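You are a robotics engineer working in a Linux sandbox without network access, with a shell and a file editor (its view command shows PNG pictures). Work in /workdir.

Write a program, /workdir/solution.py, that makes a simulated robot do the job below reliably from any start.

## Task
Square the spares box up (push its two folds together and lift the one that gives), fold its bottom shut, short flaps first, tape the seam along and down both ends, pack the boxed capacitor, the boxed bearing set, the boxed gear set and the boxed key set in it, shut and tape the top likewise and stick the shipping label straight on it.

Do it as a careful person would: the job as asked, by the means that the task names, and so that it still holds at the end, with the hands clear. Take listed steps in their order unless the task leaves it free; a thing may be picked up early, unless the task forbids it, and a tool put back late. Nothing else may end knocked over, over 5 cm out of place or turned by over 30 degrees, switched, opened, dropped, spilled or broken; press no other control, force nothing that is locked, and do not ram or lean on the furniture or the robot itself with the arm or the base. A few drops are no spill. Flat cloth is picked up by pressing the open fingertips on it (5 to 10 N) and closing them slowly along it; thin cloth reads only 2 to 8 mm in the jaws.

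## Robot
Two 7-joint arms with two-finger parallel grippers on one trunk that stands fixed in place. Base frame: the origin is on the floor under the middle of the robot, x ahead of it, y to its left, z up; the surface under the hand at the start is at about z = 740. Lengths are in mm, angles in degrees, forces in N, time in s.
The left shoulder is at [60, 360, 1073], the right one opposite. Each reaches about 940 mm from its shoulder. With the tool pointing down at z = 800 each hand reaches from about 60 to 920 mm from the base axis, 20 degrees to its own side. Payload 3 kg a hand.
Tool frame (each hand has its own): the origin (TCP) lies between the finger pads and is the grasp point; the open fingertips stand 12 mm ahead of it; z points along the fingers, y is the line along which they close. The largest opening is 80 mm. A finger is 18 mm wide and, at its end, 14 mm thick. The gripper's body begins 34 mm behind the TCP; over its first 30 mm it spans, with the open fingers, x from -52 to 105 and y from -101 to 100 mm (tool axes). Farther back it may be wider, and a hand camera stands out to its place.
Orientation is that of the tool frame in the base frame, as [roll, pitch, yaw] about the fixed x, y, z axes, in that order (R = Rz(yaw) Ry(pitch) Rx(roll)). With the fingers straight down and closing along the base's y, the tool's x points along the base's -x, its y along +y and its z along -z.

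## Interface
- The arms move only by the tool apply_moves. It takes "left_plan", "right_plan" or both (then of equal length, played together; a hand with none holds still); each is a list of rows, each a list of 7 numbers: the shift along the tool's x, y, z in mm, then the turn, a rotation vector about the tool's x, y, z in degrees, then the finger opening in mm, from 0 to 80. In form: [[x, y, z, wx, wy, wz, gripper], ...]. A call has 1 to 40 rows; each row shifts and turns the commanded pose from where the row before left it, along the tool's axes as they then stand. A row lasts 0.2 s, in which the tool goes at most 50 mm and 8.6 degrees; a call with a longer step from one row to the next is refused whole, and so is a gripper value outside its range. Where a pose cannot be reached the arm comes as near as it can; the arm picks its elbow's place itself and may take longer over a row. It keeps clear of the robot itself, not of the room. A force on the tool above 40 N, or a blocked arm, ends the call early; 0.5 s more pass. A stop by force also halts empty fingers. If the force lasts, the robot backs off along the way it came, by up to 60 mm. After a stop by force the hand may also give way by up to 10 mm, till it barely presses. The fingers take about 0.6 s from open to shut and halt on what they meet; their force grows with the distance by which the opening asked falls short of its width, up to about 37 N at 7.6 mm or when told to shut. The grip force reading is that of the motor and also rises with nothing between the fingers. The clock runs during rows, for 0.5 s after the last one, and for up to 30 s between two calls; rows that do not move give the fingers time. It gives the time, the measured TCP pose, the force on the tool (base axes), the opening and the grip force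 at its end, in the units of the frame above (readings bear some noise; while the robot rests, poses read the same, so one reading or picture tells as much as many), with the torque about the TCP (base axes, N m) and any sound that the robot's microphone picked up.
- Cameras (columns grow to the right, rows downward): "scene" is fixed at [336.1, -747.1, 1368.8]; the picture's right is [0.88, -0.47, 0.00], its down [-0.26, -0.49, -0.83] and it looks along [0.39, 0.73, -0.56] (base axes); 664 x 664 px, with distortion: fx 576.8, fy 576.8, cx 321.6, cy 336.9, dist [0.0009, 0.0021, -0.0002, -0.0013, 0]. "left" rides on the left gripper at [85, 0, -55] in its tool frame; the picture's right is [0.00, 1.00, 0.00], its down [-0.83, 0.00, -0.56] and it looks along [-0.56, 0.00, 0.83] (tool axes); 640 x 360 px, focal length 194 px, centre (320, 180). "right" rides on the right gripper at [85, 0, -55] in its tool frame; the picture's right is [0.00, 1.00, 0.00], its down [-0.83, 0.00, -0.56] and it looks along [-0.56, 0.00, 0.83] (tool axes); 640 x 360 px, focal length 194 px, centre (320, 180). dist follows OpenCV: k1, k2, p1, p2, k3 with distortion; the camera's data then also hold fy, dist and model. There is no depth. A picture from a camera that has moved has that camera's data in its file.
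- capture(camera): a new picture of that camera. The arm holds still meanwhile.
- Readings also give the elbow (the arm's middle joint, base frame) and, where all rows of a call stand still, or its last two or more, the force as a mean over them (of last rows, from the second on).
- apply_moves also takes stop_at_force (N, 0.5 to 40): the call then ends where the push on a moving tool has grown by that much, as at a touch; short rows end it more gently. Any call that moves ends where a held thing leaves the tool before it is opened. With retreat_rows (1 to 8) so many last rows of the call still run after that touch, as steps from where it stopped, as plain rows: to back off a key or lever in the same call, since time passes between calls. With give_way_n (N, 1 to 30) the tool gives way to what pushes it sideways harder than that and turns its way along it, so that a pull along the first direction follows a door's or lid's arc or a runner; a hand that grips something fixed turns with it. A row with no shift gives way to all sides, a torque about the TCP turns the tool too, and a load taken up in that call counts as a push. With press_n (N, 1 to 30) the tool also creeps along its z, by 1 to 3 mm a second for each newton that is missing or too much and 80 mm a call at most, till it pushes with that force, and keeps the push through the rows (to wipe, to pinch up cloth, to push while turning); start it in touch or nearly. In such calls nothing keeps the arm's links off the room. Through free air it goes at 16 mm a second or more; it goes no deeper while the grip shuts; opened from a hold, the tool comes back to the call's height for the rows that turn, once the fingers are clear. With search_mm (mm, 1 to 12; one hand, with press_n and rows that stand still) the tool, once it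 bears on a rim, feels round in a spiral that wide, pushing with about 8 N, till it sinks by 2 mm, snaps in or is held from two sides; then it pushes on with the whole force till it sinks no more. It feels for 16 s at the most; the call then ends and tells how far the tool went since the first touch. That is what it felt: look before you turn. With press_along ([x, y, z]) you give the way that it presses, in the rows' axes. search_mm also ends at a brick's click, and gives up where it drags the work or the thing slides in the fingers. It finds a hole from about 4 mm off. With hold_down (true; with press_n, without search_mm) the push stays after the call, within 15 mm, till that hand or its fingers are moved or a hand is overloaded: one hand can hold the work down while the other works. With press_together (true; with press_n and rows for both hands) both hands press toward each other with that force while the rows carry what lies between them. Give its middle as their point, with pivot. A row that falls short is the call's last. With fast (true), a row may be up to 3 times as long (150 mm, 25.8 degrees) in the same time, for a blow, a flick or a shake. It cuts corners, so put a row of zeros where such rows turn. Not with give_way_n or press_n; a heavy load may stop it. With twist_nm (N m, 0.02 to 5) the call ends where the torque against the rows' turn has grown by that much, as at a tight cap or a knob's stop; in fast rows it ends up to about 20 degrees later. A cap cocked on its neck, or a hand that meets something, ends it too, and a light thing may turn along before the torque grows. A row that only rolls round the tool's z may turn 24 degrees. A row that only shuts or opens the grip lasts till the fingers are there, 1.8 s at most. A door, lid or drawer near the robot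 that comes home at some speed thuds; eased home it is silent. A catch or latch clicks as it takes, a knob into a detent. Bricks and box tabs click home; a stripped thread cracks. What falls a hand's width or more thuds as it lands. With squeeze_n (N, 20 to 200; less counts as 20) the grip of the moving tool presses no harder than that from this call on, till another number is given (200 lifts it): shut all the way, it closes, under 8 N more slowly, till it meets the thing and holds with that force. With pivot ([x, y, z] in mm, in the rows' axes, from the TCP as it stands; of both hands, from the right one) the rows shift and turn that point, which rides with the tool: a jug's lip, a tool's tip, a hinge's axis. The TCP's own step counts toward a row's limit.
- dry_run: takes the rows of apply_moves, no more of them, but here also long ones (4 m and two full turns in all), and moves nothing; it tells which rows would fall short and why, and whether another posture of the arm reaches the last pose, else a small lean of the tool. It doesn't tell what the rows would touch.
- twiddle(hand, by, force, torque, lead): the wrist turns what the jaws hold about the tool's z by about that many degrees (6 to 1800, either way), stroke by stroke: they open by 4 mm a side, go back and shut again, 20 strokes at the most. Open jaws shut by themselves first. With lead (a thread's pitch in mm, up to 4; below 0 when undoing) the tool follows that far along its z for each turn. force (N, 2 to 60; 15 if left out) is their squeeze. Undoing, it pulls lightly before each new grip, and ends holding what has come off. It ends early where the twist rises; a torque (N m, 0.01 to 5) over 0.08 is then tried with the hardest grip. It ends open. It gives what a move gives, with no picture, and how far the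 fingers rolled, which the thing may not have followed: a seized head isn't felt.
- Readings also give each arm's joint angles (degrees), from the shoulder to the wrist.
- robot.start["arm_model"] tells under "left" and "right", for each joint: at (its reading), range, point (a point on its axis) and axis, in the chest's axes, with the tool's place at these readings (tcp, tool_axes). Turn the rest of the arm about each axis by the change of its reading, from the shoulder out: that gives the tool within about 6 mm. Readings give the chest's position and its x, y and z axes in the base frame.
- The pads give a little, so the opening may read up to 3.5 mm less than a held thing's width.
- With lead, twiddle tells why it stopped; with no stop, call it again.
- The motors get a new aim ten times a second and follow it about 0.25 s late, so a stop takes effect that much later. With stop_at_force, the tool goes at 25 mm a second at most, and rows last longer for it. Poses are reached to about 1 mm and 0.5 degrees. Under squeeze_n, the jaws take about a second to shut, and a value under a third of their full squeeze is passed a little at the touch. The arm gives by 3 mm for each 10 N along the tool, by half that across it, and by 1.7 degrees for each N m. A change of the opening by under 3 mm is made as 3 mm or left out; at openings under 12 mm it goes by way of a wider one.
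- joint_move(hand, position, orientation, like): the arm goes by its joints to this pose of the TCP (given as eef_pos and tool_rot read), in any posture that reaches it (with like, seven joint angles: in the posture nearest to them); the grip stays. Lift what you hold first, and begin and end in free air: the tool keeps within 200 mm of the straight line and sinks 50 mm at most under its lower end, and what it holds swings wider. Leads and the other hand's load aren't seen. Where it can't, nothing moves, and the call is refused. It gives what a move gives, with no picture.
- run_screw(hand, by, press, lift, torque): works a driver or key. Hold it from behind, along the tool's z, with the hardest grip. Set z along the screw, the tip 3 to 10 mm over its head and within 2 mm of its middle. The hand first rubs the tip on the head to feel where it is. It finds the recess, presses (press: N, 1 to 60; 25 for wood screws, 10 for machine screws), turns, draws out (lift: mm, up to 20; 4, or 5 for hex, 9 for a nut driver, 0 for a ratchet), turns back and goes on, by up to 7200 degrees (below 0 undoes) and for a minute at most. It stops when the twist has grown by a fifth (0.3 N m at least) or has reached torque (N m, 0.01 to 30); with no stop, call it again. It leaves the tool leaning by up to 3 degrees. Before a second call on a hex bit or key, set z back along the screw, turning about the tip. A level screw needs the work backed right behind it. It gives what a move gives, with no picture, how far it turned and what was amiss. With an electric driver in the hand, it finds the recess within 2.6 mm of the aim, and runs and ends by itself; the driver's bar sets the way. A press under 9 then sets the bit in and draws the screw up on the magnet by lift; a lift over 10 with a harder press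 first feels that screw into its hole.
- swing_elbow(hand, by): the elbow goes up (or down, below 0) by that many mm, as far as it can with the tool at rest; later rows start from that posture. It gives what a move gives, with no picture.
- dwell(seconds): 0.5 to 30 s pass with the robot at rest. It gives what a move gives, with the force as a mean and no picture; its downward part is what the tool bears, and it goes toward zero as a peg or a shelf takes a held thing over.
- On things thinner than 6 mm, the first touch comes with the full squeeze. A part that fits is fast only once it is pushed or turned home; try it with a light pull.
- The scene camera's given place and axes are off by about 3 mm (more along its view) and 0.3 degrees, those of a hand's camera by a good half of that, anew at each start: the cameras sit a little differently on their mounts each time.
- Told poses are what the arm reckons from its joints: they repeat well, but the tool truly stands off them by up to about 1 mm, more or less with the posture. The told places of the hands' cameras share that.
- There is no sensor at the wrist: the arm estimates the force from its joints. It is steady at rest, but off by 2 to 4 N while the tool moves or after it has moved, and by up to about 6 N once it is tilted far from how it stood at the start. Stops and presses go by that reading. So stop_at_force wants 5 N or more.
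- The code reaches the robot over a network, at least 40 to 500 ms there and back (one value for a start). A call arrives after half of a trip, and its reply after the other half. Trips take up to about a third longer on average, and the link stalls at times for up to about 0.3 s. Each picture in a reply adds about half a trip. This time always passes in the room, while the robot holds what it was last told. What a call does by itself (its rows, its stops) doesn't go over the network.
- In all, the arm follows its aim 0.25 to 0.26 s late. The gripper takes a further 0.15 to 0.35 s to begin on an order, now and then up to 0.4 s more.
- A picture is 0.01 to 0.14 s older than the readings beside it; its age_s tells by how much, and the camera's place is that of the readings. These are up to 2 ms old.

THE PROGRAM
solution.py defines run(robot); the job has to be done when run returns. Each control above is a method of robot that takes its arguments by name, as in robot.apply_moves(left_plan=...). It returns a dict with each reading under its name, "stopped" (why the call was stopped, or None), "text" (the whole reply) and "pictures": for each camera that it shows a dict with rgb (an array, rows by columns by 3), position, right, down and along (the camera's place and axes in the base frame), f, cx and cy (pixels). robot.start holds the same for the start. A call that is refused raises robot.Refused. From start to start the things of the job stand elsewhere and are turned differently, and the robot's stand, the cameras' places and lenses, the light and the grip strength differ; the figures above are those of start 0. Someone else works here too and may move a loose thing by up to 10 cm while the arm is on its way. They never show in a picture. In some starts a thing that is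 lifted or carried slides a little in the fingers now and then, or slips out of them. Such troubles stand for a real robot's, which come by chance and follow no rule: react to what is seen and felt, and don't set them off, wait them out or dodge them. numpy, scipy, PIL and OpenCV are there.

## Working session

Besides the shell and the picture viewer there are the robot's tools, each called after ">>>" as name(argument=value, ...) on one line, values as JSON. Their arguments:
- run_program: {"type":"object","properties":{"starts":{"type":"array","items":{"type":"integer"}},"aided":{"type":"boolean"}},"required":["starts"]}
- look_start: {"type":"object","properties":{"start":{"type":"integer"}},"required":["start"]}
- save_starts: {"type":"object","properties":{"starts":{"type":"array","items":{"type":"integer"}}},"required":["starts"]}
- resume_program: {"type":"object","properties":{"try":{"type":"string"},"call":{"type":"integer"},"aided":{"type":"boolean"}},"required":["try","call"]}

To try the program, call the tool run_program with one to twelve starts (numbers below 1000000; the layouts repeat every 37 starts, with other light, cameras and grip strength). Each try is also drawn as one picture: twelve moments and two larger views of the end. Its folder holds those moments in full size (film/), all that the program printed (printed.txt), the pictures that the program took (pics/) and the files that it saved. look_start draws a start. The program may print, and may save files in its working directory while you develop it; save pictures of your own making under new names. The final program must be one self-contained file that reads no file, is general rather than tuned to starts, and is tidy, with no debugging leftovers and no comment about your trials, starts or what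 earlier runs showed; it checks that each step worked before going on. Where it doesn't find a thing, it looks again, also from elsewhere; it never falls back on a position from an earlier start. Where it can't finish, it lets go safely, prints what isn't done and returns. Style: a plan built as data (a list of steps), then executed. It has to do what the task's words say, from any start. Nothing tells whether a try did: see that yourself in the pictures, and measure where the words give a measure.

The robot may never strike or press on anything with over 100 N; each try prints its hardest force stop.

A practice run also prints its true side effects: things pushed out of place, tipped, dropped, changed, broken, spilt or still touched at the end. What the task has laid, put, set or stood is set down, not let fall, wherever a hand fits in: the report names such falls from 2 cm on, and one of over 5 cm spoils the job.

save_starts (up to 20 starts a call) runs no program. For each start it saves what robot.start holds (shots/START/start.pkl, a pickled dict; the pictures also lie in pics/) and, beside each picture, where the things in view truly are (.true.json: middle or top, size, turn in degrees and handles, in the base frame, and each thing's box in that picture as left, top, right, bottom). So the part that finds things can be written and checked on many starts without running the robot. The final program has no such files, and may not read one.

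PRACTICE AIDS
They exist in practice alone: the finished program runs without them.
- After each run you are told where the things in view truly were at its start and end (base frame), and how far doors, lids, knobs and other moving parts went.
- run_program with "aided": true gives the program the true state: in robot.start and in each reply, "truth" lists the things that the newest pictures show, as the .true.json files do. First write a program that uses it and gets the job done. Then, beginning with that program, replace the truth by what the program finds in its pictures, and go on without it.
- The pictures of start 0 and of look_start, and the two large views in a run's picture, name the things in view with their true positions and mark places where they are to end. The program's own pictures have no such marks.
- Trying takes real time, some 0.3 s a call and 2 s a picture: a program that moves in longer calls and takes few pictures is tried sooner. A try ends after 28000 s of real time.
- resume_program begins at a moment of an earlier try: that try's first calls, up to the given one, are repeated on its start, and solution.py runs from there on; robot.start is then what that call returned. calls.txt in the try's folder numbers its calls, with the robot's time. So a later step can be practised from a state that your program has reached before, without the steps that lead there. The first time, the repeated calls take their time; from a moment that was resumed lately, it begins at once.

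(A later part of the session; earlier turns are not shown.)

```bash
cd /workdir && cat src/40_arms.py src/50_scene.py
```

```text
# ---------------------------------------------------------------------------- moving
# A waypoint is (TCP position, tool axes, finger opening or None to keep it).

def angle_between(axes, other):
    return np.degrees(Rotation.from_matrix(axes.T @ other).magnitude())


def pieces(start, goal, step, spin):
    """Into how many pieces the way between two waypoints falls, at most step mm and spin degrees each."""
    return int(max(np.linalg.norm(goal[0] - start[0]) / step, angle_between(start[1], goal[1]) / spin) - 1e-6) + 1


def span(hand, position, fingers):
    """How far the wrist is from the shoulder, for a place of the TCP and a direction of the fingers."""
    offset = position - SHOULDER[hand]
    ahead = offset @ fingers
    return np.hypot(np.linalg.norm(offset - ahead * fingers) - 88, ahead - 207)


def reachable(hand, waypoint):
    """A waypoint, shifted toward the shoulder or away from it into easy reach."""
    position, axes, opening = waypoint
    outward = unit((position - 207 * axes[:, 2] - SHOULDER[hand]) * (1, 1, 0))
    for _ in range(3):
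        length = span(hand, position, axes[:, 2])
        position = position + outward * (np.clip(length, NEAR, FAR) - length)
    return position, axes, opening


class ArmModel:
    """Kinematics of one arm, to choose postures that leave room in every joint."""

    EASY, LEEWAY = np.array([10, 10, 5, 120, 0, 65, -45]), np.array([80, 60, 60, 80, 120, 100, 200])
    USUAL = [(10, 10, 5, 120, 0, 65, roll) for roll in (20, -70, -160, 100)]
    UNUSUAL = [(10 - out, 30, out, 120, wrist, 30, roll)
               for out, wrist, roll in product((-40, 0, 40), (-120, 0, 120), (-150, -40, 70))]

    def __init__(self, start, hand):
        model, chest = start["arm_model"][hand], np.array(start["chest position"])
        self.zero, (self.low, self.high) = np.array(model["at"]), np.array(model["range"]).T
        self.points, self.axes = model["point"] + chest, unit(np.array(model["axis"]))
        self.tcp, self.tool = model["tcp"] + chest, np.array(model["tool_axes"]).T

    def forward(self, joints):
        """Tool position and axes, their Jacobian, and the places of the joints."""
        turns = Rotation.from_rotvec(self.axes * (joints - self.zero)[:, None], degrees=True).as_matrix()
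        rotation, shift, points, axes = np.eye(3), np.zeros(3), [], []
        for point, axis, own in zip(self.points, self.axes, turns):
            points.append(rotation @ point + shift)
            axes.append(rotation @ axis)
            shift, rotation = shift + rotation @ (point - own @ point), rotation @ own
        tcp = rotation @ self.tcp + shift
        return tcp, rotation @ self.tool, np.hstack([np.cross(axes, tcp - points) / 300, axes]).T, points

    def solve(self, waypoint, joints, easing=20):
        """Joint angles for a waypoint near the given ones, and by how much they miss it.

        For some rounds, the joints also ease away from their ends.
        """
        for count in range(easing + 10):
            tcp, axes, jacobian, _ = self.forward(joints)
            miss = np.r_[(waypoint[0] - tcp) / 300, Rotation.from_matrix(waypoint[1] @ axes.T).as_rotvec()]
            inverse = jacobian.T @ np.linalg.inv(jacobian @ jacobian.T + 1e-4 * np.eye(6))
            relief = -0.1 * ((2 * joints - self.low - self.high) / (self.high - self.low)) ** 7 * (count < easing)
            change = inverse @ miss + relief - inverse @ jacobian @ relief
            size = np.abs(change).max()
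            joints = np.clip(joints + np.degrees(change) * min(1, 0.3 / (size + 1e-9)), self.low, self.high)
            if size < 2e-3:
                break
        return joints, 300 * np.linalg.norm(miss)

    def follow(self, joints, path):
        """Go through a path with the least motion of the joints, as the robot does.

        Returns the last joint angles, and how much the arm had to strain and how awkward it was on average.
        """
        places = list(path[:1])
        for start, goal in zip(path, path[1:]):
            twist = Rotation.from_matrix(start[1].T @ goal[1]).as_rotvec()
            places += [(start[0] + (goal[0] - start[0]) * share, start[1] @ Rotation.from_rotvec(twist * share).as_matrix())
                       for share in np.linspace(0, 1, pieces(start, goal, 45, 8) + 1)[1:]]
        strain, awkwardness = 0.0, 0.0
        for place in places:
            before, (joints, miss) = joints, self.solve(place, joints, 1)
            room = min((joints - self.low).min(), (self.high - joints).min(), joints[3] - 30)
            from_trunk = np.linalg.norm(np.linspace(*self.forward(joints)[3][3:5], 5)[:, :2], axis=1).min()
            excesses = 10 * (miss - 1), (12 - room) / 2, (np.abs(joints - before).max() - 20) / 4, (190 - from_trunk) / 5
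            strain = max(strain, np.maximum(excesses, 0).sum())
            awkwardness += np.sum(((joints - self.EASY) / self.LEEWAY) ** 2) / len(places)
            if strain > 500:
                break
        return joints, strain, awkwardness

    def effort(self, joints, way, work):
        """How hard it is to go along a way from some joint angles, and then through the waypoints of the work."""
        joints, strain, _ = self.follow(joints, way)
        return strain if strain > 500 else strain + sum(self.follow(joints, work)[1:])

    def posture(self, way, work, enough=3.0):
        """The joint angles with which to begin a way, so that it and the work take least effort; and that effort."""
        found = []
        for seeds in (self.USUAL, self.UNUSUAL):
            for seed in seeds:
                joints, miss = self.solve(way[0], np.array(seed, float))
                if all(np.abs(joints - other).max() > 15 for other, _ in found):
                    found.append((joints, self.effort(joints, way, work) if miss < 2 else 1000 + miss))
            best = min(found, key=lambda option: option[1])
            if best[1] < enough:
                break
        return best


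class Arms:
    """Both arms: their readings, their cameras and moves through waypoints."""

    def __init__(self, robot):
        self.robot, self.reply = robot, robot.start
        self.models = {hand: ArmModel(robot.start, hand) for hand in HANDS}
        self.grey = {hand: hand_grey(robot.start["pictures"][hand]) for hand in HANDS}
        self.aim = {hand: (*self.pose(hand), 80.0) for hand in HANDS}
        self.headroom = CLEAR

    def pose(self, hand):
        axes = Rotation.from_euler("xyz", self.reply[f"{hand}_tool_rot"], degrees=True).as_matrix()
        return np.array(self.reply[f"{hand}_eef_pos"], float), axes

    def force(self, hand):
        return np.array(self.reply[f"{hand}_ft_force"], float)

    def width(self, hand):
        return self.reply[f"{hand}_width"]

    def joints(self, hand):
        return np.array(self.reply[f"{hand}_joint angles"], float)

    def heard(self, sound):
        return sound in str(self.reply.get("heard"))

    def look(self, hand):
        return View(self.robot.capture(camera=hand)["pictures"][hand], self.grey[hand], self.width(hand))

    def wait(self, seconds):
        self.reply = self.robot.dwell(seconds=seconds)

    def rows(self, paths, step, spin):
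        """Rows that take the hands through paths of equal length, and the last waypoints."""
        now, rows = {hand: self.aim[hand] for hand in paths}, {hand: [] for hand in paths}
        for goals in zip(*paths.values()):
            count = max(pieces(now[hand], goal, step, spin) for hand, goal in zip(paths, goals))
            for hand, goal in zip(paths, goals):
                position, axes, opening = now[hand]
                opening = opening if goal[2] is None else float(goal[2])
                twist = Rotation.from_matrix(axes.T @ goal[1]).as_rotvec(degrees=True) / count
                for _ in range(count):
                    rows[hand].append([*(axes.T @ (goal[0] - position) / count).tolist(), *twist.tolist(), opening])
                    axes = axes @ Rotation.from_rotvec(twist, degrees=True).as_matrix()
                now[hand] = (goal[0], goal[1], opening)
        return rows, now

    def move(self, paths, step=45, spin=8, rest=0, **options):
        """Follow paths with at most step mm and spin degrees a row, then rest for some rows.

        With stop_at_force it tells whether something was touched; any other stop is trouble.
        """
        rows, ends = self.rows(paths, step, spin)
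        for hand in rows:
            rows[hand] += [[0.0] * 6 + [ends[hand][2]]] * rest
        for first in range(0, len(rows[hand]), 40):
            plans = {f"{hand}_plan": rows[hand][first:first + 40] for hand in rows}
            try:
                self.reply = self.robot.apply_moves(**plans, **options)
                stop, refusal = self.reply["stopped"], "out of reach" if "out of reach" in self.reply["text"] else None
            except self.robot.Refused as error:
                stop, refusal = None, error
            if stop or refusal:
                self.aim.update({hand: (*self.pose(hand), rows[hand][first][6]) for hand in paths})
                if stop and "force" in stop and "stop_at_force" in options:
                    return True
                kind = Refusal if not stop else Loss if "left the tool" in stop else Trouble
                raise kind(f"the {' and the '.join(paths)} hand stopped ({stop or refusal})")
        self.aim.update(ends)
        return False

    def go(self, hand, *waypoints, **options):
        return self.move({hand: waypoints}, **options)

    def both(self, path, **options):
        """Move each hand through the waypoints that a function gives for it."""
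        return self.move({hand: path(hand) for hand in HANDS}, **options)

    def grip(self, hands, opening, **options):
        self.move({hand: [shifted(self.aim[hand], opening=opening)] for hand in hands}, rest=2, **options)

    def over(self, hand, waypoint):
        return reachable(hand, raised(waypoint, self.headroom))

    def is_low(self, hand):
        return self.aim[hand][0][2] < TABLE + self.headroom - 3

    def rise(self, hands):
        paths = {hand: [self.over(hand, self.aim[hand])] for hand in hands if self.is_low(hand)}
        if paths:
            self.move(paths)

    def swing(self, hand, waypoint, like):
        position, axes, _ = waypoint
        try:
            self.reply = self.robot.joint_move(
                hand=hand, position=position.tolist(), like=like.tolist(),
                orientation=Rotation.from_matrix(axes).as_euler("xyz", degrees=True).tolist())
        except self.robot.Refused as refusal:
            raise Refusal(f"the {hand} arm cannot swing round ({refusal})") from None
        arrived = not self.reply["stopped"]
        self.aim[hand] = (*((position, axes) if arrived else self.pose(hand)), self.aim[hand][2])
        if not arrived:
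            raise Trouble(f"the {hand} arm stopped ({self.reply['stopped']})")

    def cross(self, goals):
        self.move({hand: [self.over(hand, self.aim[hand]), self.over(hand, goal), goal] for hand, goal in goals.items()})
        self.aim.update({hand: (self.pose(hand)[0], *self.aim[hand][1:]) for hand in goals})

    def travel(self, goals, ahead=lambda hand: []):
        """Take hands up, over everything on the table and down to their goals.

        An arm swings into another posture on the way if that suits the goal and the waypoints ahead of it better.
        Where the robot refuses the way, the hands go one by one by way of their parking places.
        """
        def plan(hand, via):
            return via, *self.models[hand].posture([via, self.over(hand, goals[hand]), goals[hand]], [goals[hand], *ahead(hand)])

        try:
            for hand, goal in goals.items():
                aim, about = self.aim[hand], angle_between(self.aim[hand][1], goal[1]) > 120
                direct = np.inf if about else self.models[hand].effort(
                    self.joints(hand), [aim, self.over(hand, aim), self.over(hand, goal), goal], [goal, *ahead(hand)])
                if direct > 2:
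                    via, joints, effort = plan(hand, self.over(hand, shifted(goal, SIDE[hand] * 70 * Y)))
                    if effort + 1 < direct:
                        self.rise(goals)
                        self.swing(hand, via, joints)
            self.cross(goals)
        except Refusal:
            for hand in goals:
                with suppress(Refusal):
                    self.go(hand, self.over(hand, self.aim[hand]), self.over(hand, (PARK[hand], *self.aim[hand][1:])))
            for hand, goal in goals.items():
                with suppress(Refusal):
                    self.swing(hand, *plan(hand, self.over(hand, (PARK[hand], *goal[1:])))[:2])
                self.cross({hand: goal})

    def travel_both(self, goal, **ahead):
        self.travel({hand: goal(hand) for hand in HANDS}, **ahead)

    def park(self, *hands):
        self.travel({hand: parked(hand) for hand in hands})

    def peer(self, goals, **ahead):
        """Pictures from some hands at their goals, or from as near to these as they come."""
        with suppress(Refusal):
            self.travel({hand: reachable(hand, goal) for hand, goal in goals.items()}, **ahead)
        return [self.look(hand) for hand in goals]


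# ---------------------------------------------------------------------------- the workbench

@dataclass(frozen=True)
class Thing:
    """Something on the table: how it looks, and where and with which hands to search for it."""
    name: str
    shape: list
    looks: object
    hands: tuple
    region: Frame
    reach: tuple
    swing: float
    footprint: tuple
    least: float


FLAT = Thing("flat box", FLAT_BOX, View.card, HANDS, Frame(630, -80, 0), (200, 300), 90, (370, 255), 0.5)
TRAY = Thing("picking board", BOARD, View.card, ("left",), Frame(670, 290, 0), (220, 220), 90, BOARD_SIZE[:2], 0.4)
GUN = Thing("tape gun", GUN_RED, View.red, ("right",), Frame(630, -450, 0), (200, 200), 60, (307, 130), 0.45)
FEEDER = Thing("label", LABEL, View.label, HANDS, Frame(840, -290, 0), (170, 210), 50, (150, 125, 15), 0.6)


@dataclass(frozen=True)
class Carton:
    """How a boxed part lies: its length, width and height so, and the height of what it lies on."""
    size: tuple
    foot: float

    @property
    def shape(self):
        return cuboid(*self.size[:2], self.foot, self.foot + self.size[2])


@dataclass(frozen=True)
class Load:
    """What a hand carries: how wide it is, and the waypoint at which it can be put back, if any."""
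    width: float
    home: tuple = None


class Bench:
    """What is known about the table and the things on it."""

    def __init__(self, robot):
        self.arms = Arms(robot)
        self.edge = None
        self.places = {}
        self.box, self.stance, self.form = None, LYING, Form(0)
        self.views = []
        self.gun_home, self.gun_leeway = None, 32.0
        self.loads = {}

    @property
    def mid(self):
        return self.stance.mid(self.form)

    def holds(self, hand):
        return hand in self.loads and abs(self.arms.width(hand) + 1 - self.loads[hand].width) < 5

    def clearance(self, hand, waypoint, joints):
        """How far a hand at a waypoint and its forearm stay from the standing box."""
        forearm = np.linspace(*self.arms.models[hand].forward(joints)[3][3:5], 5)
        balls = self.box.local(np.vstack([waypoint[0] + HAND[:, :3] @ waypoint[1].T, forearm]))
        corners = np.vstack(self.stance.shape(self.form))
        beyond = np.maximum(np.maximum(balls - corners.max(axis=0), corners.min(axis=0) - balls), 0)
        return (np.linalg.norm(beyond, axis=1) - np.r_[HAND[:, 3], np.full(5, FOREARM)]).min()

    def easiest(self, hand, options):
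        """Of some (waypoint, cost), the waypoint that suits the arm and spares the box best, and its clearance."""
        rated = []
        for waypoint, cost in options:
            joints, effort = self.arms.models[hand].posture([waypoint], [waypoint], np.inf)
            clearance = self.clearance(hand, waypoint, joints)
            rated.append((effort + cost + max(0, 15 - clearance), waypoint, clearance))
        return min(rated, key=lambda option: option[0])[1:]

    def take(self, hand, name, way, load, squeeze):
        """Lead the open hand through some waypoints and shut it on a thing."""
        if self.arms.go(hand, *way, step=5, stop_at_force=9):
            raise Trouble(f"the hand met the {name} instead of taking it")
        self.arms.grip([hand], 0, squeeze_n=squeeze)
        self.loads[hand] = load
        if not self.holds(hand):
            raise Trouble(f"the hand missed the {name}")

    def release(self, hand, gap):
        self.arms.grip([hand], min(80, self.loads[hand].width + gap), squeeze_n=200)
        del self.loads[hand]

    def put_back(self, hand):
        """Set what a hand carries down where it belongs, and draw the hand clear."""
        arms, home = self.arms, self.loads[hand].home
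        arms.go(hand, shifted(home, 150 * Z), spin=6, step=35)
        arms.go(hand, shifted(home, 25 * Z), step=20)
        arms.go(hand, shifted(home, -4 * Z), step=3, stop_at_force=8)
        self.release(hand, 30)
        arms.go(hand, backed(home, 70), step=20)

    def carry_back(self, hand):
        home = self.loads[hand].home
        self.arms.travel({hand: reachable(hand, raised(home, 400))}, ahead=lambda _: [home])
        self.put_back(hand)

    def views_from(self, x, y, height):
        """Pictures from both hands, with their cameras toward the robot."""
        goals = {hand: (np.array([x, y + SIDE[hand] * 240, TABLE + height]), tool(-Z, -X), 80) for hand in HANDS}
        return dict(zip(HANDS, self.arms.peer(goals)))

    def views_of(self, frame, height, hands=HANDS):
        """Pictures of a place from its left and from its right."""
        self.views = self.arms.peer({hand: (frame.at(up=height) + SIDE[hand] * 125 * Y - 25 * X, tool(-Z, SIDE[hand] * Y), 80)
                                     for hand in hands})
        return self.views

    def search(self, things):
        """Find things from high up, from one place after the other until all are seen."""
        for x, y in LOOKOUTS:
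            views = self.views_from(x, y, 410)
            self.edge = self.edge or np.mean([table_edge(view) for view in views.values()])
            for thing in list(things):
                evidence = [(views[hand], thing.looks(views[hand])) for hand in thing.hands]
                frame, quality = fit(evidence, thing.shape, thing.region, thing.reach, thing.swing, 12)
                if quality > thing.least:
                    self.places[thing.name] = frame
                    things = [other for other in things if other is not thing]
            if not things:
                return
        raise Trouble("not found: " + ", ".join(thing.name for thing in things))

    def see(self, thing, hand, path):
        """Look closely at a thing. For a place of it, path gives the waypoint to look from and those that follow."""
        for _ in range(4):
            guess = self.places[thing.name]
            first, *rest = path(guess)
            evidence = [(view, thing.looks(view)) for view in self.arms.peer({hand: first}, ahead=lambda _: rest)]
            frame, quality = fit(evidence, thing.shape, guess, (120, 120), 45, 8)
            if quality < thing.least:
                self.search([thing])
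                continue
            self.places[thing.name] = frame = refine(evidence, lambda: thing.shape, frame, spacing=5)[0]
            if frame.distance(guess) < 20 and abs(frame.yaw - guess.yaw) < 12:
                return frame
        raise Trouble(f"the {thing.name} is not to be seen")

    def find_part(self, view, part, least):
        """The carton and its place that fit a view best, or None. It may lie on any face, on or off the board."""
        evidence, (length, width, height) = [(view, view.carton(part.colour))], part.size
        board, best, found = self.places[TRAY.name], least, None
        for blob in blobs(view, view.tinted(part.colour), 35, 50)[:5]:
            if (span("left", blob, -Z) > 860 or self.box.holds(blob, 2 * HALF_LONG + 40, 2 * HALF_WIDE + 20)
                    or self.places[GUN.name].holds(blob, *GUN.footprint)):
                continue
            foot = BOARD_SIZE[2] * board.holds(blob, BOARD_SIZE[0] + 20, BOARD_SIZE[1] + 20)
            for size, yaw in product((part.size, (length, height, width), (width, height, length)), (0, 90)):
                carton = Carton(size, foot)
                place, contrast = fit(evidence, carton.shape, Frame(*blob[:2], yaw), (40, 40), 45, 7)
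                place, _, quality = refine(evidence, lambda: carton.shape, place, spacing=4)
                score = contrast * quality * (1 if size == part.size else 0.85)
                if score > best:
                    best, found = score, (carton, place)
        return found

    def see_part(self, part, stance):
        """Search for a boxed part, then look at it from the waypoint that stance gives for it."""
        board = self.places[TRAY.name]
        for x, y, height in ((board.x - 60, board.y, 190), (board.x - 90, board.y, 340), (470, 230, 380), (520, -20, 380)):
            goal, guess = (np.array([x, y, TABLE + height]), tool(-Z, -X), 80), None
            for _ in range(4):
                found = self.find_part(*self.arms.peer({"left": goal}), part, 0.36 if guess else 0.15)
                if not found:
                    break
                if guess and found[1].distance(guess) < 20:
                    return found
                goal, guess = stance(*found), found[1]
        raise Trouble(f"the {part.name} is not to be seen")

    def see_flat_box(self):
        """Look at the flat box; u comes to point from the fold that lies on the table to the other."""
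        for _ in range(3):
            guess = self.places[FLAT.name]
            views = self.views_of(guess, CLEAR)
            evidence = [(view, view.card()) for view in views]
            box, quality = fit(evidence, FLAT_BOX, guess, (130, 130), 90, 14)
            if quality < FLAT.least:
                self.search([FLAT])
                continue
            box = refine(evidence, lambda: FLAT_BOX, box)[0]
            self.places[FLAT.name] = self.box = box.moved(by=180 * (slot_side(views, box) < 0))
            if box.distance(guess) < 50:
                return self.box
        raise Trouble("the flat box is not to be seen")

    def see_box(self, hands=HANDS, stance=None, **angles):
        """Look at the opened box.

        The keywords give the angles to try for what has changed in its form, and a new stance that it may be in.
        """
        forms = [replace(Form() if stance else self.form, **dict(zip(angles, values))) for values in product(*angles.values())]
        states = [(stance or self.stance, form) for form in forms] + [(self.stance, self.form)] * bool(stance)
        for _ in range(3):
            guess = self.box
            evidence = [(view, view.card()) for view in self.views_of(guess, 370, hands)]
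            for search in ((24, 9, 6), (130, 90, 14)):
                *state, quality = max((match(evidence, *state, guess, *search) for state in states), key=lambda found: found[-1])
                if quality > 0.55:
                    break
            else:
                break
            self.box, self.stance, self.form = state
            if self.box.distance(guess) < 50:
                return self.form
        raise Trouble("the box is not where, or not as, it should be")

    def watch_box(self, hand):
        """See with one hand whether the box is still where it was, and park that hand."""
        box, form = self.box, self.form
        self.see_box([hand])
        self.form = form
        if self.box.distance(box) < 9 and abs(self.box.yaw - box.yaw) < 4:
            self.box = box
        self.arms.park(hand)

    def roomiest(self, x, yaws, oblongs, work, keep_free=(), turns=(0,)):
        """A place for the box, if possible at x and the first of some yaws, with room and within easy reach.

        oblongs (length, width) about the box have to be free, also while it passes through some turns.
        work lists (hand, place of the TCP, direction of the fingers) about it.
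        """
        things = np.vstack([self.places[thing.name].place(border(*thing.footprint)) for thing in (TRAY, GUN, FEEDER)])
        obstacles = np.vstack([things, *keep_free])
        halves = np.array(oblongs)[:, None] / 2

        def merit(frame):
            rooms = np.min([(np.abs(frame.moved(by=angle).local(obstacles)[:, :2]) - halves).max(axis=2).min(axis=0)
                            for angle in turns], axis=0)
            room, collision = rooms.min(), -min(rooms[:len(things)].min(), 0)
            overhang = self.edge - frame.place(rectangle(2 * HALF_LONG, 2 * HALF_WIDE, 0))[:, 0].min()
            strain = 0.0
            for hand, place, fingers in work:
                position, fingers = frame.place(place), unit(frame.place(fingers) - frame.at())
                length, from_trunk = span(hand, position, fingers), np.linalg.norm((position - 207 * fingers)[:2])
                strain += max(length - FAR, NEAR - length, 0) + max(190 - from_trunk, 0) + 0.01 * length
            return (0.4 * min(room, 45) + 3 * min(room - 8, 0) - 3 * collision - strain
                    - 0.5 * max(overhang + 12, 0) - 0.1 * abs(frame.x - x) - 0.3 * abs(frame.yaw - yaws[0]))

        xs = max(self.edge + 65, 500) + np.arange(0, 170, 15)
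        return max((Frame(*values) for values in product(xs, range(-270, 170, 15), yaws)), key=merit)

    def flat_spot(self, box):
        """Where the flat box can be pushed open and stood up, turned toward that as far as it can be at one go."""
        yaw = box.yaw + np.clip(-90 - box.yaw, -80, 80)
        work = [("left", (-47, -170, 150), (0, 4, -1)), ("left", (-92, 77, 250), -Z)] if yaw == -90 else [("left", Z, -Z)]
        return self.roomiest(590, [yaw], [(380, 255), (440, 100)], work, turns=steps(box.yaw - yaw, 0, 15))

    def spot(self, lengthwise):
        """Where the standing box has room for the work on it, lengthwise or crosswise to the robot."""
        if not lengthwise:
            return self.roomiest(560, [-90], [(300, 200), (420, 60)], [("left", (-92, 77, 250), -Z), ("right", (92, -77, 250), -Z)])
        mid, yaws = self.mid, [0, -5, -10, -15]
        work = [("right", (207, 0, mid + 195), Y), ("right", (-262, 0, mid + 190), Y),
                ("left", (20, 57, mid + 60), (0, -2, -3)), ("left", (0, 48, mid + 150), -Z)]
        if self.stance == BOTTOM_UP:
            return self.roomiest(600, yaws, [(290, 170), (150, 400)], work)
        peeling = self.places[FEEDER.name].place(border(180, 145, -140, 42))
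        return self.roomiest(600, yaws, [(250, 190), (420, 60)], work + [("left", (48, -22, 120), (0, -2, -3))], [peeling])

    def packing_spot(self, stray):
        gripping = [self.places[TRAY.name].place(border(BOARD_SIZE[0] + 100, BOARD_SIZE[1] + 100))]
        if stray:
            gripping += [stray.place(disc((0, 0), radius, 0)) for radius in (60, 170)]
        return self.roomiest(560, [PACKING_YAW], [(227, 170)], [("left", (17, -16, 55), (-1, 0, -4))], gripping)


def survey(bench):
    bench.search([FLAT, TRAY, GUN, FEEDER])


def is_surveyed(bench):
    return all(thing.name in bench.places for thing in (FLAT, TRAY, GUN, FEEDER))
```

```bash
cd /workdir && cat src/60_box.py src/70_flaps.py
```

```text
# ---------------------------------------------------------------------------- squaring the box up

def drag_flat_box(arms, box, goal):
    """Press the flat box with both hands, slide it to a place and turn it there."""
    line = Frame(box.x, box.y, -90 - (goal.yaw - box.yaw) / 2)
    there = Frame(goal.x, goal.y, line.yaw)

    def press(frame, hand, height):
        outward, lean = -SIDE[hand] * frame.u, 12 * ramp(span(hand, line.at(up=50), -Z), 690, 740)
        return tips_at(frame.at(0, -45, height) + 100 * outward, leaning(outward, lean), outward, 40)

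    arms.travel_both(lambda hand: press(line, hand, 90))
    arms.both(lambda hand: [press(line, hand, 20)], step=25)
    arms.both(lambda hand: [press(line, hand, 6)], step=4, rest=1)
    path = [there.moved(by=angle) for angle in steps(0, goal.yaw - box.yaw, 6)]
    arms.both(lambda hand: [press(frame, hand, 6) for frame in path], step=14)
    arms.both(lambda hand: [press(path[-1], hand, 30)], step=15)


def place_flat_box(bench):
    """Bring the flat box to lie across the table, bottom flaps toward the robot, with room at its folds."""
    for _ in range(7):
        box = bench.see_flat_box().facing(-90, 360)
        goal = bench.flat_spot(box)
        if abs(box.yaw + 90) < 6 and box.distance(goal) < 22:
            return
        drag_flat_box(bench.arms, box, goal)
        bench.places[FLAT.name] = goal
    raise Trouble("the flat box does not follow the hands")


def fold_pushers(box, corner, roll, push):
    """Waypoints of two shut hands that hold the box by its outer folds at a corner angle.

    At roll 0 the box rests on its short wall, at 1 the folds are level, at 2 it rests on its long wall.
    """
    long, short = 2 * HALF_LONG, 2 * HALF_WIDE
    level = np.degrees(np.arctan2(long * sin(corner), short + long * cos(corner)))
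    tilt = np.interp(roll, [0, 1, 2], [0, level, corner])
    foot = box.at(HALF_LONG - HALF_WIDE, 0, CARD + 1 + 2 * min(roll, 2 - roll))
    folds = {"left": foot + long * (Z * sin(corner - tilt) - box.u * cos(corner - tilt)),
             "right": foot + short * (Z * sin(tilt) + box.u * cos(tilt))}
    inward = unit(folds["right"] - folds["left"]) * (push - 1.4 * CARD * min(1.41, 1 / cos(corner / 2)) * sin(corner / 2))
    leans = {"left": np.clip((corner - 60) * 0.5, 0, 36), "right": np.clip((corner - 90) * 0.3, 0, 10)}
    waypoints = {}
    for hand in HANDS:
        outward = -SIDE[hand] * box.u
        camera, _, fingers = tool(leaning(outward, leans[hand]), outward).T
        waypoints[hand] = tips_at(folds[hand] + SIDE[hand] * inward + 3 * fingers + 9 * camera, fingers, camera, 0)
    return waypoints


def open_box(bench):
    """Push the folds together, lift the one that gives and bend the creases past square."""
    arms = bench.arms
    place_flat_box(bench)
    box = bench.box

    def follow(states, **options):
        arms.both(lambda hand: [fold_pushers(box, *state)[hand] for state in states], **options)

    apart = fold_pushers(box, 0, 0, -11)
    arms.travel_both(lambda hand: shifted(apart[hand], 90 * Z, 0))
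    arms.both(lambda hand: [shifted(apart[hand], 18 * Z)], step=25)
    if arms.both(lambda hand: [apart[hand]], step=4, stop_at_force=12):
        raise Trouble("a hand met something beside the flat box")
    follow([(0, 0, 7)], step=3, rest=2)
    follow([(corner, 0, 8) for corner in range(2, 17, 2)], step=6, rest=2)
    follow([(corner, ramp(corner, 16, 46), 8 - 5 * ramp(corner, 16, 50)) for corner in range(18, 131, 4)], step=12)
    arms.wait(6)
    follow([(corner, 2 - ramp(corner, 40, 90), 3) for corner in range(126, 39, -4)], step=15)
    arms.both(lambda hand: [shifted(arms.aim[hand], -SIDE[hand] * 40 * box.u)], step=10)
    bench.box = box.moved(-25)


def is_open(bench):
    return bench.see_box(corner=(30, 55)).corner > 30


def pinch(box, hand, mid, opening=None, lift=0.0, corner=90.0, along=85.0, lean=0.0, spread=0.0):
    """The waypoint at which a hand holds a long flap of the standing box near its upper corner."""
    side, slant = SIDE[hand], HALF_WIDE + CARD / 2
    hinge = box.at(side * (slant * cos(corner) - along), side * slant * sin(corner), mid + LONG_HINGE)
    bend = turn(box.u, -side * spread)
    axes = bend @ tool(leaning(-side * box.u, lean), -side * box.u)
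    return hinge + bend @ Z * (FLAP - 6 + lift), axes, opening


def check_pinch(arms, hands):
    for hand in hands:
        if not 1.2 < arms.width(hand) < 6:
            raise Trouble(f"the {hand} hand does not hold its flap")


def stand_box(bench):
    """Take the lying box by its upper long flap and stand it on its top flaps."""
    arms, box, corner = bench.arms, bench.box, bench.form.corner
    goal, lying, standing = bench.spot(lengthwise=False), LYING.mid(bench.form), BOTTOM_UP.mid(bench.form)

    def hold(share, lift=0.0, opening=None):
        frame = box.toward(goal, share)
        position, axes, _ = pinch(frame, "left", 0, lift=lift, corner=corner, along=92)
        tip = turn(frame.u, 90 * (1 - share))
        height = np.interp(share, [0, 0.2, 0.8, 1], [lying, 165, 165, standing + 8])
        return frame.at(up=height) + tip @ (position - frame.at()), turn(frame.u, -14 * (1 - share)) @ tip @ axes, opening

    arms.travel({"left": shifted(hold(0, 45), 70 * Z, 45), "right": parked("right")})
    arms.go("left", hold(0, 45), step=25)
    if arms.go("left", hold(0), step=5, stop_at_force=10):
        raise Trouble("the hand met the flap instead of taking it")
    arms.grip(["left"], 0)
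    check_pinch(arms, ["left"])
    arms.go("left", *[hold(share) for share in steps(0.1, 1, 0.1)], step=20, spin=5, rest=2)
    check_pinch(arms, ["left"])
    arms.go("left", shifted(hold(1), -8 * Z), step=3, rest=1)
    arms.grip(["left"], 40)
    bench.box = goal


def is_standing(bench):
    bench.see_box(stance=BOTTOM_UP, corner=(55, 75))
    return bench.stance == BOTTOM_UP


def take_flaps(bench, ahead, **stance):
    """Pinch both long flaps of the standing box; ahead gives for each hand where it will take its flap."""
    arms, spread = bench.arms, {"left": -bench.form.left, "right": -bench.form.right}

    def hold(hand, opening=None, lift=0.0):
        return pinch(bench.box, hand, bench.mid, opening, lift, bench.form.corner, spread=max(0, spread[hand]), **stance)

    arms.travel_both(lambda hand: hold(hand, 50, 45), ahead=lambda hand: [hold(hand), *ahead(hand)])
    if arms.both(lambda hand: [hold(hand)], step=5, stop_at_force=10):
        raise Trouble("a hand met a flap instead of taking it")
    arms.grip(HANDS, 0)
    check_pinch(arms, HANDS)


def release_flaps(arms):
    arms.grip(HANDS, 44)
    arms.both(lambda hand: [backed(arms.aim[hand], 45)], step=25)


def square_box(bench):
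    """Bend the standing box past square by its long flaps, so that it stays square."""
    arms, stance = bench.arms, {"along": 92, "lean": 15}
    start, goal, corner = bench.box, bench.spot(lengthwise=False), bench.form.corner
    farthest = 132 if corner < 90 else 75

    def hold(box, corner, hand):
        return pinch(box, hand, bench.mid, corner=corner, **stance)

    take_flaps(bench, lambda hand: [hold(goal, farthest, hand)], **stance)
    arms.both(lambda hand: [hold(start.toward(goal, share), corner + (farthest - corner) * share, hand)
                            for share in steps(0, 1, 0.08)], step=10, rest=10)
    arms.both(lambda hand: [hold(goal, angle, hand) for angle in steps(farthest, 90, 6)], step=10, rest=2)
    release_flaps(arms)
    bench.box = goal


def is_square(bench):
    return abs(bench.see_box(corner=(70, 90)).corner - 90) < 3


def slide_box(bench, goal, spreads=()):
    """Take the standing box by its long flaps, set these upright, slide the box to a place and spread them there."""
    arms = bench.arms
    bench.box = start = bench.box.facing(-45)
    take_flaps(bench, lambda hand: [pinch(start, hand, bench.mid)] + [pinch(goal, hand, bench.mid, spread=angle)
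                                                                      for angle in (0, *spreads)])
    arms.both(lambda hand: [pinch(start, hand, bench.mid, corner=bench.form.corner)], step=7, spin=5)
    arms.both(lambda hand: [pinch(start.toward(goal, share), hand, bench.mid) for share in steps(0, 1, 0.06)],
              step=15, rest=1)
    bench.box = goal
    for first, last in zip((0, *spreads), spreads):
        arms.both(lambda hand: [pinch(goal, hand, bench.mid, spread=angle) for angle in steps(first, last, 5)],
                  step=7, rest=12 if last > first else 1)
    release_flaps(arms)


def turn_box(bench, lengthwise):
    slide_box(bench, bench.spot(lengthwise))


def is_turned(bench, lengthwise):
    bench.see_box(right=(0, -20), left=(0, -20))
    goal = bench.spot(lengthwise)
    return abs(wrap(bench.box.yaw - goal.yaw, 180)) < 6 and bench.box.distance(goal) < 18


def turn_over(bench):
    """Clamp the box between both hands, by its long walls, and roll it end over end."""
    arms, box = bench.arms, bench.box.facing(0)
    grip_height, height = 97.0, bench.mid + LID + 1

    def clamp(hand, angle, gap, lift):
        inward, camera, lean = -SIDE[hand] * box.v, turn(box.v, angle) @ -Z, 11 * cos(angle)
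        up = (HALF_LONG + CARD) * sin(angle) + max(grip_height * cos(angle), (grip_height - height) * cos(angle))
        tips = box.at(up=up + lift) - inward * (HALF_WIDE + CARD + 7 * abs(sin(lean)) + gap)
        return tips_at(tips, inward * cos(lean) + camera * sin(lean), camera, 80)

    arms.travel_both(lambda hand: clamp(hand, 0, 45, 120))
    if arms.both(lambda hand: [clamp(hand, 0, 20, 30), clamp(hand, 0, 10, 0)], step=25):
        raise Trouble("a hand met something beside the box")
    arms.both(lambda hand: [clamp(hand, 0, -4, 0)], step=4, rest=2)
    arms.both(lambda hand: [clamp(hand, angle, -4, 12) for angle in range(0, 181, 6)], step=15)
    arms.both(lambda hand: [clamp(hand, 180, -4, -2)], step=3, rest=2)
    arms.both(lambda hand: [clamp(hand, 180, 20, 0), clamp(hand, 180, 60, 200)], step=25)


def is_upright(bench):
    bench.see_box(stance=UPRIGHT)
    return bench.stance == UPRIGHT


# ---------------------------------------------------------------------------- folding

def arc(start, end, radius, clearance):
    """Places (inward, up) from a hinge for a fingertip that folds its flap through some angles."""
    return [(radius * sin(angle) - clearance * cos(angle), radius * cos(angle) + clearance * sin(angle))
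            for angle in steps(start, end, 10)]


def fold_short_flaps(bench):
    """Fold both short flaps at once, well past level, so that they spring back less."""
    arms, box = bench.arms, bench.box.facing(-90)

    def tip(hand, inward, up):
        outward = -SIDE[hand] * box.u
        point = box.at(up=bench.mid + SHORT_HINGE + up) + outward * (HALF_LONG - inward)
        return tips_at(point, leaning(outward, 48), -box.v, 0)

    arms.travel_both(lambda hand: tip(hand, -60, 110))
    arms.both(lambda hand: [tip(hand, -36, 45)], step=25)
    arms.both(lambda hand: [tip(hand, *place) for place in arc(-15, 116, 42, 10)], step=10, rest=2)
    arms.wait(15)
    arms.both(lambda hand: [tip(hand, 20, 40), tip(hand, -10, 110)], step=25)


def are_short_flaps_in(bench):
    return bench.see_box(short=(0, 65)).short > 22


def long_flap_tip(bench, hand, inward, up, lean=55, opening=50):
    """The waypoint of a hand at a place (inward, up) from the hinge of the long flap on its side."""
    outward = SIDE[hand] * bench.box.v
    point = bench.box.at(up=bench.mid + LONG_HINGE + up) + outward * (HALF_WIDE - inward)
    return tips_at(point, leaning(outward, lean), outward, opening)


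def fold_right_flap(bench):
    """Hold both short flaps down with the open left hand and fold the first long flap over them."""
    arms, left, right = bench.arms, *(partial(long_flap_tip, bench, hand) for hand in HANDS)
    arms.travel({"left": left(27, 110, 0, 80), "right": right(-70, 130)})
    arms.move({"left": [left(27, 40, 0, 80)], "right": [right(-50, 58)]}, step=25)
    arms.go("left", left(27, -10, 0, 80), step=8)
    arms.go("left", left(27, -27, 0, 80), step=4)
    arms.go("right", *[right(*place) for place in arc(-25, 85, 58, 9)], step=6, rest=2)
    arms.go("left", left(27, 110, 0, 80), step=25)
    arms.go("right", right(10, 50), right(-30, 130), step=25)


def is_right_flap_in(bench):
    return bench.see_box(short=(85,), right=(5, 45)).right > 30


def fold_left_flap(bench):
    """Back the box with the left hand, hold it by pressing the first long flap shut, and fold the second one."""
    arms, left, right = bench.arms, *(partial(long_flap_tip, bench, hand) for hand in HANDS)
    arms.travel({"left": left(-70, 130), "right": right(35, 110, 0)})
    arms.move({"left": [left(-50, 58), left(-25, 15)], "right": [right(35, 80, 0), right(35, 60, 0)]}, step=25)
    arms.go("left", left(-12, 8), step=6)
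    arms.go("right", right(35, 12, 0), step=8)
    arms.go("right", right(35, -3, 0), step=3, rest=2)
    arms.go("left", left(-25, 30), *[left(*place) for place in arc(-10, 85, 58, 9)], left(50, 8), step=6, rest=10)
    arms.move({"left": [left(10, 50), left(-30, 130)], "right": [right(20, 60, 0), right(-30, 130, 0)]}, step=25)


def is_left_flap_in(bench):
    return bench.see_box(short=(85,), right=(50,), left=(5, 28, 50)).left > 37
```

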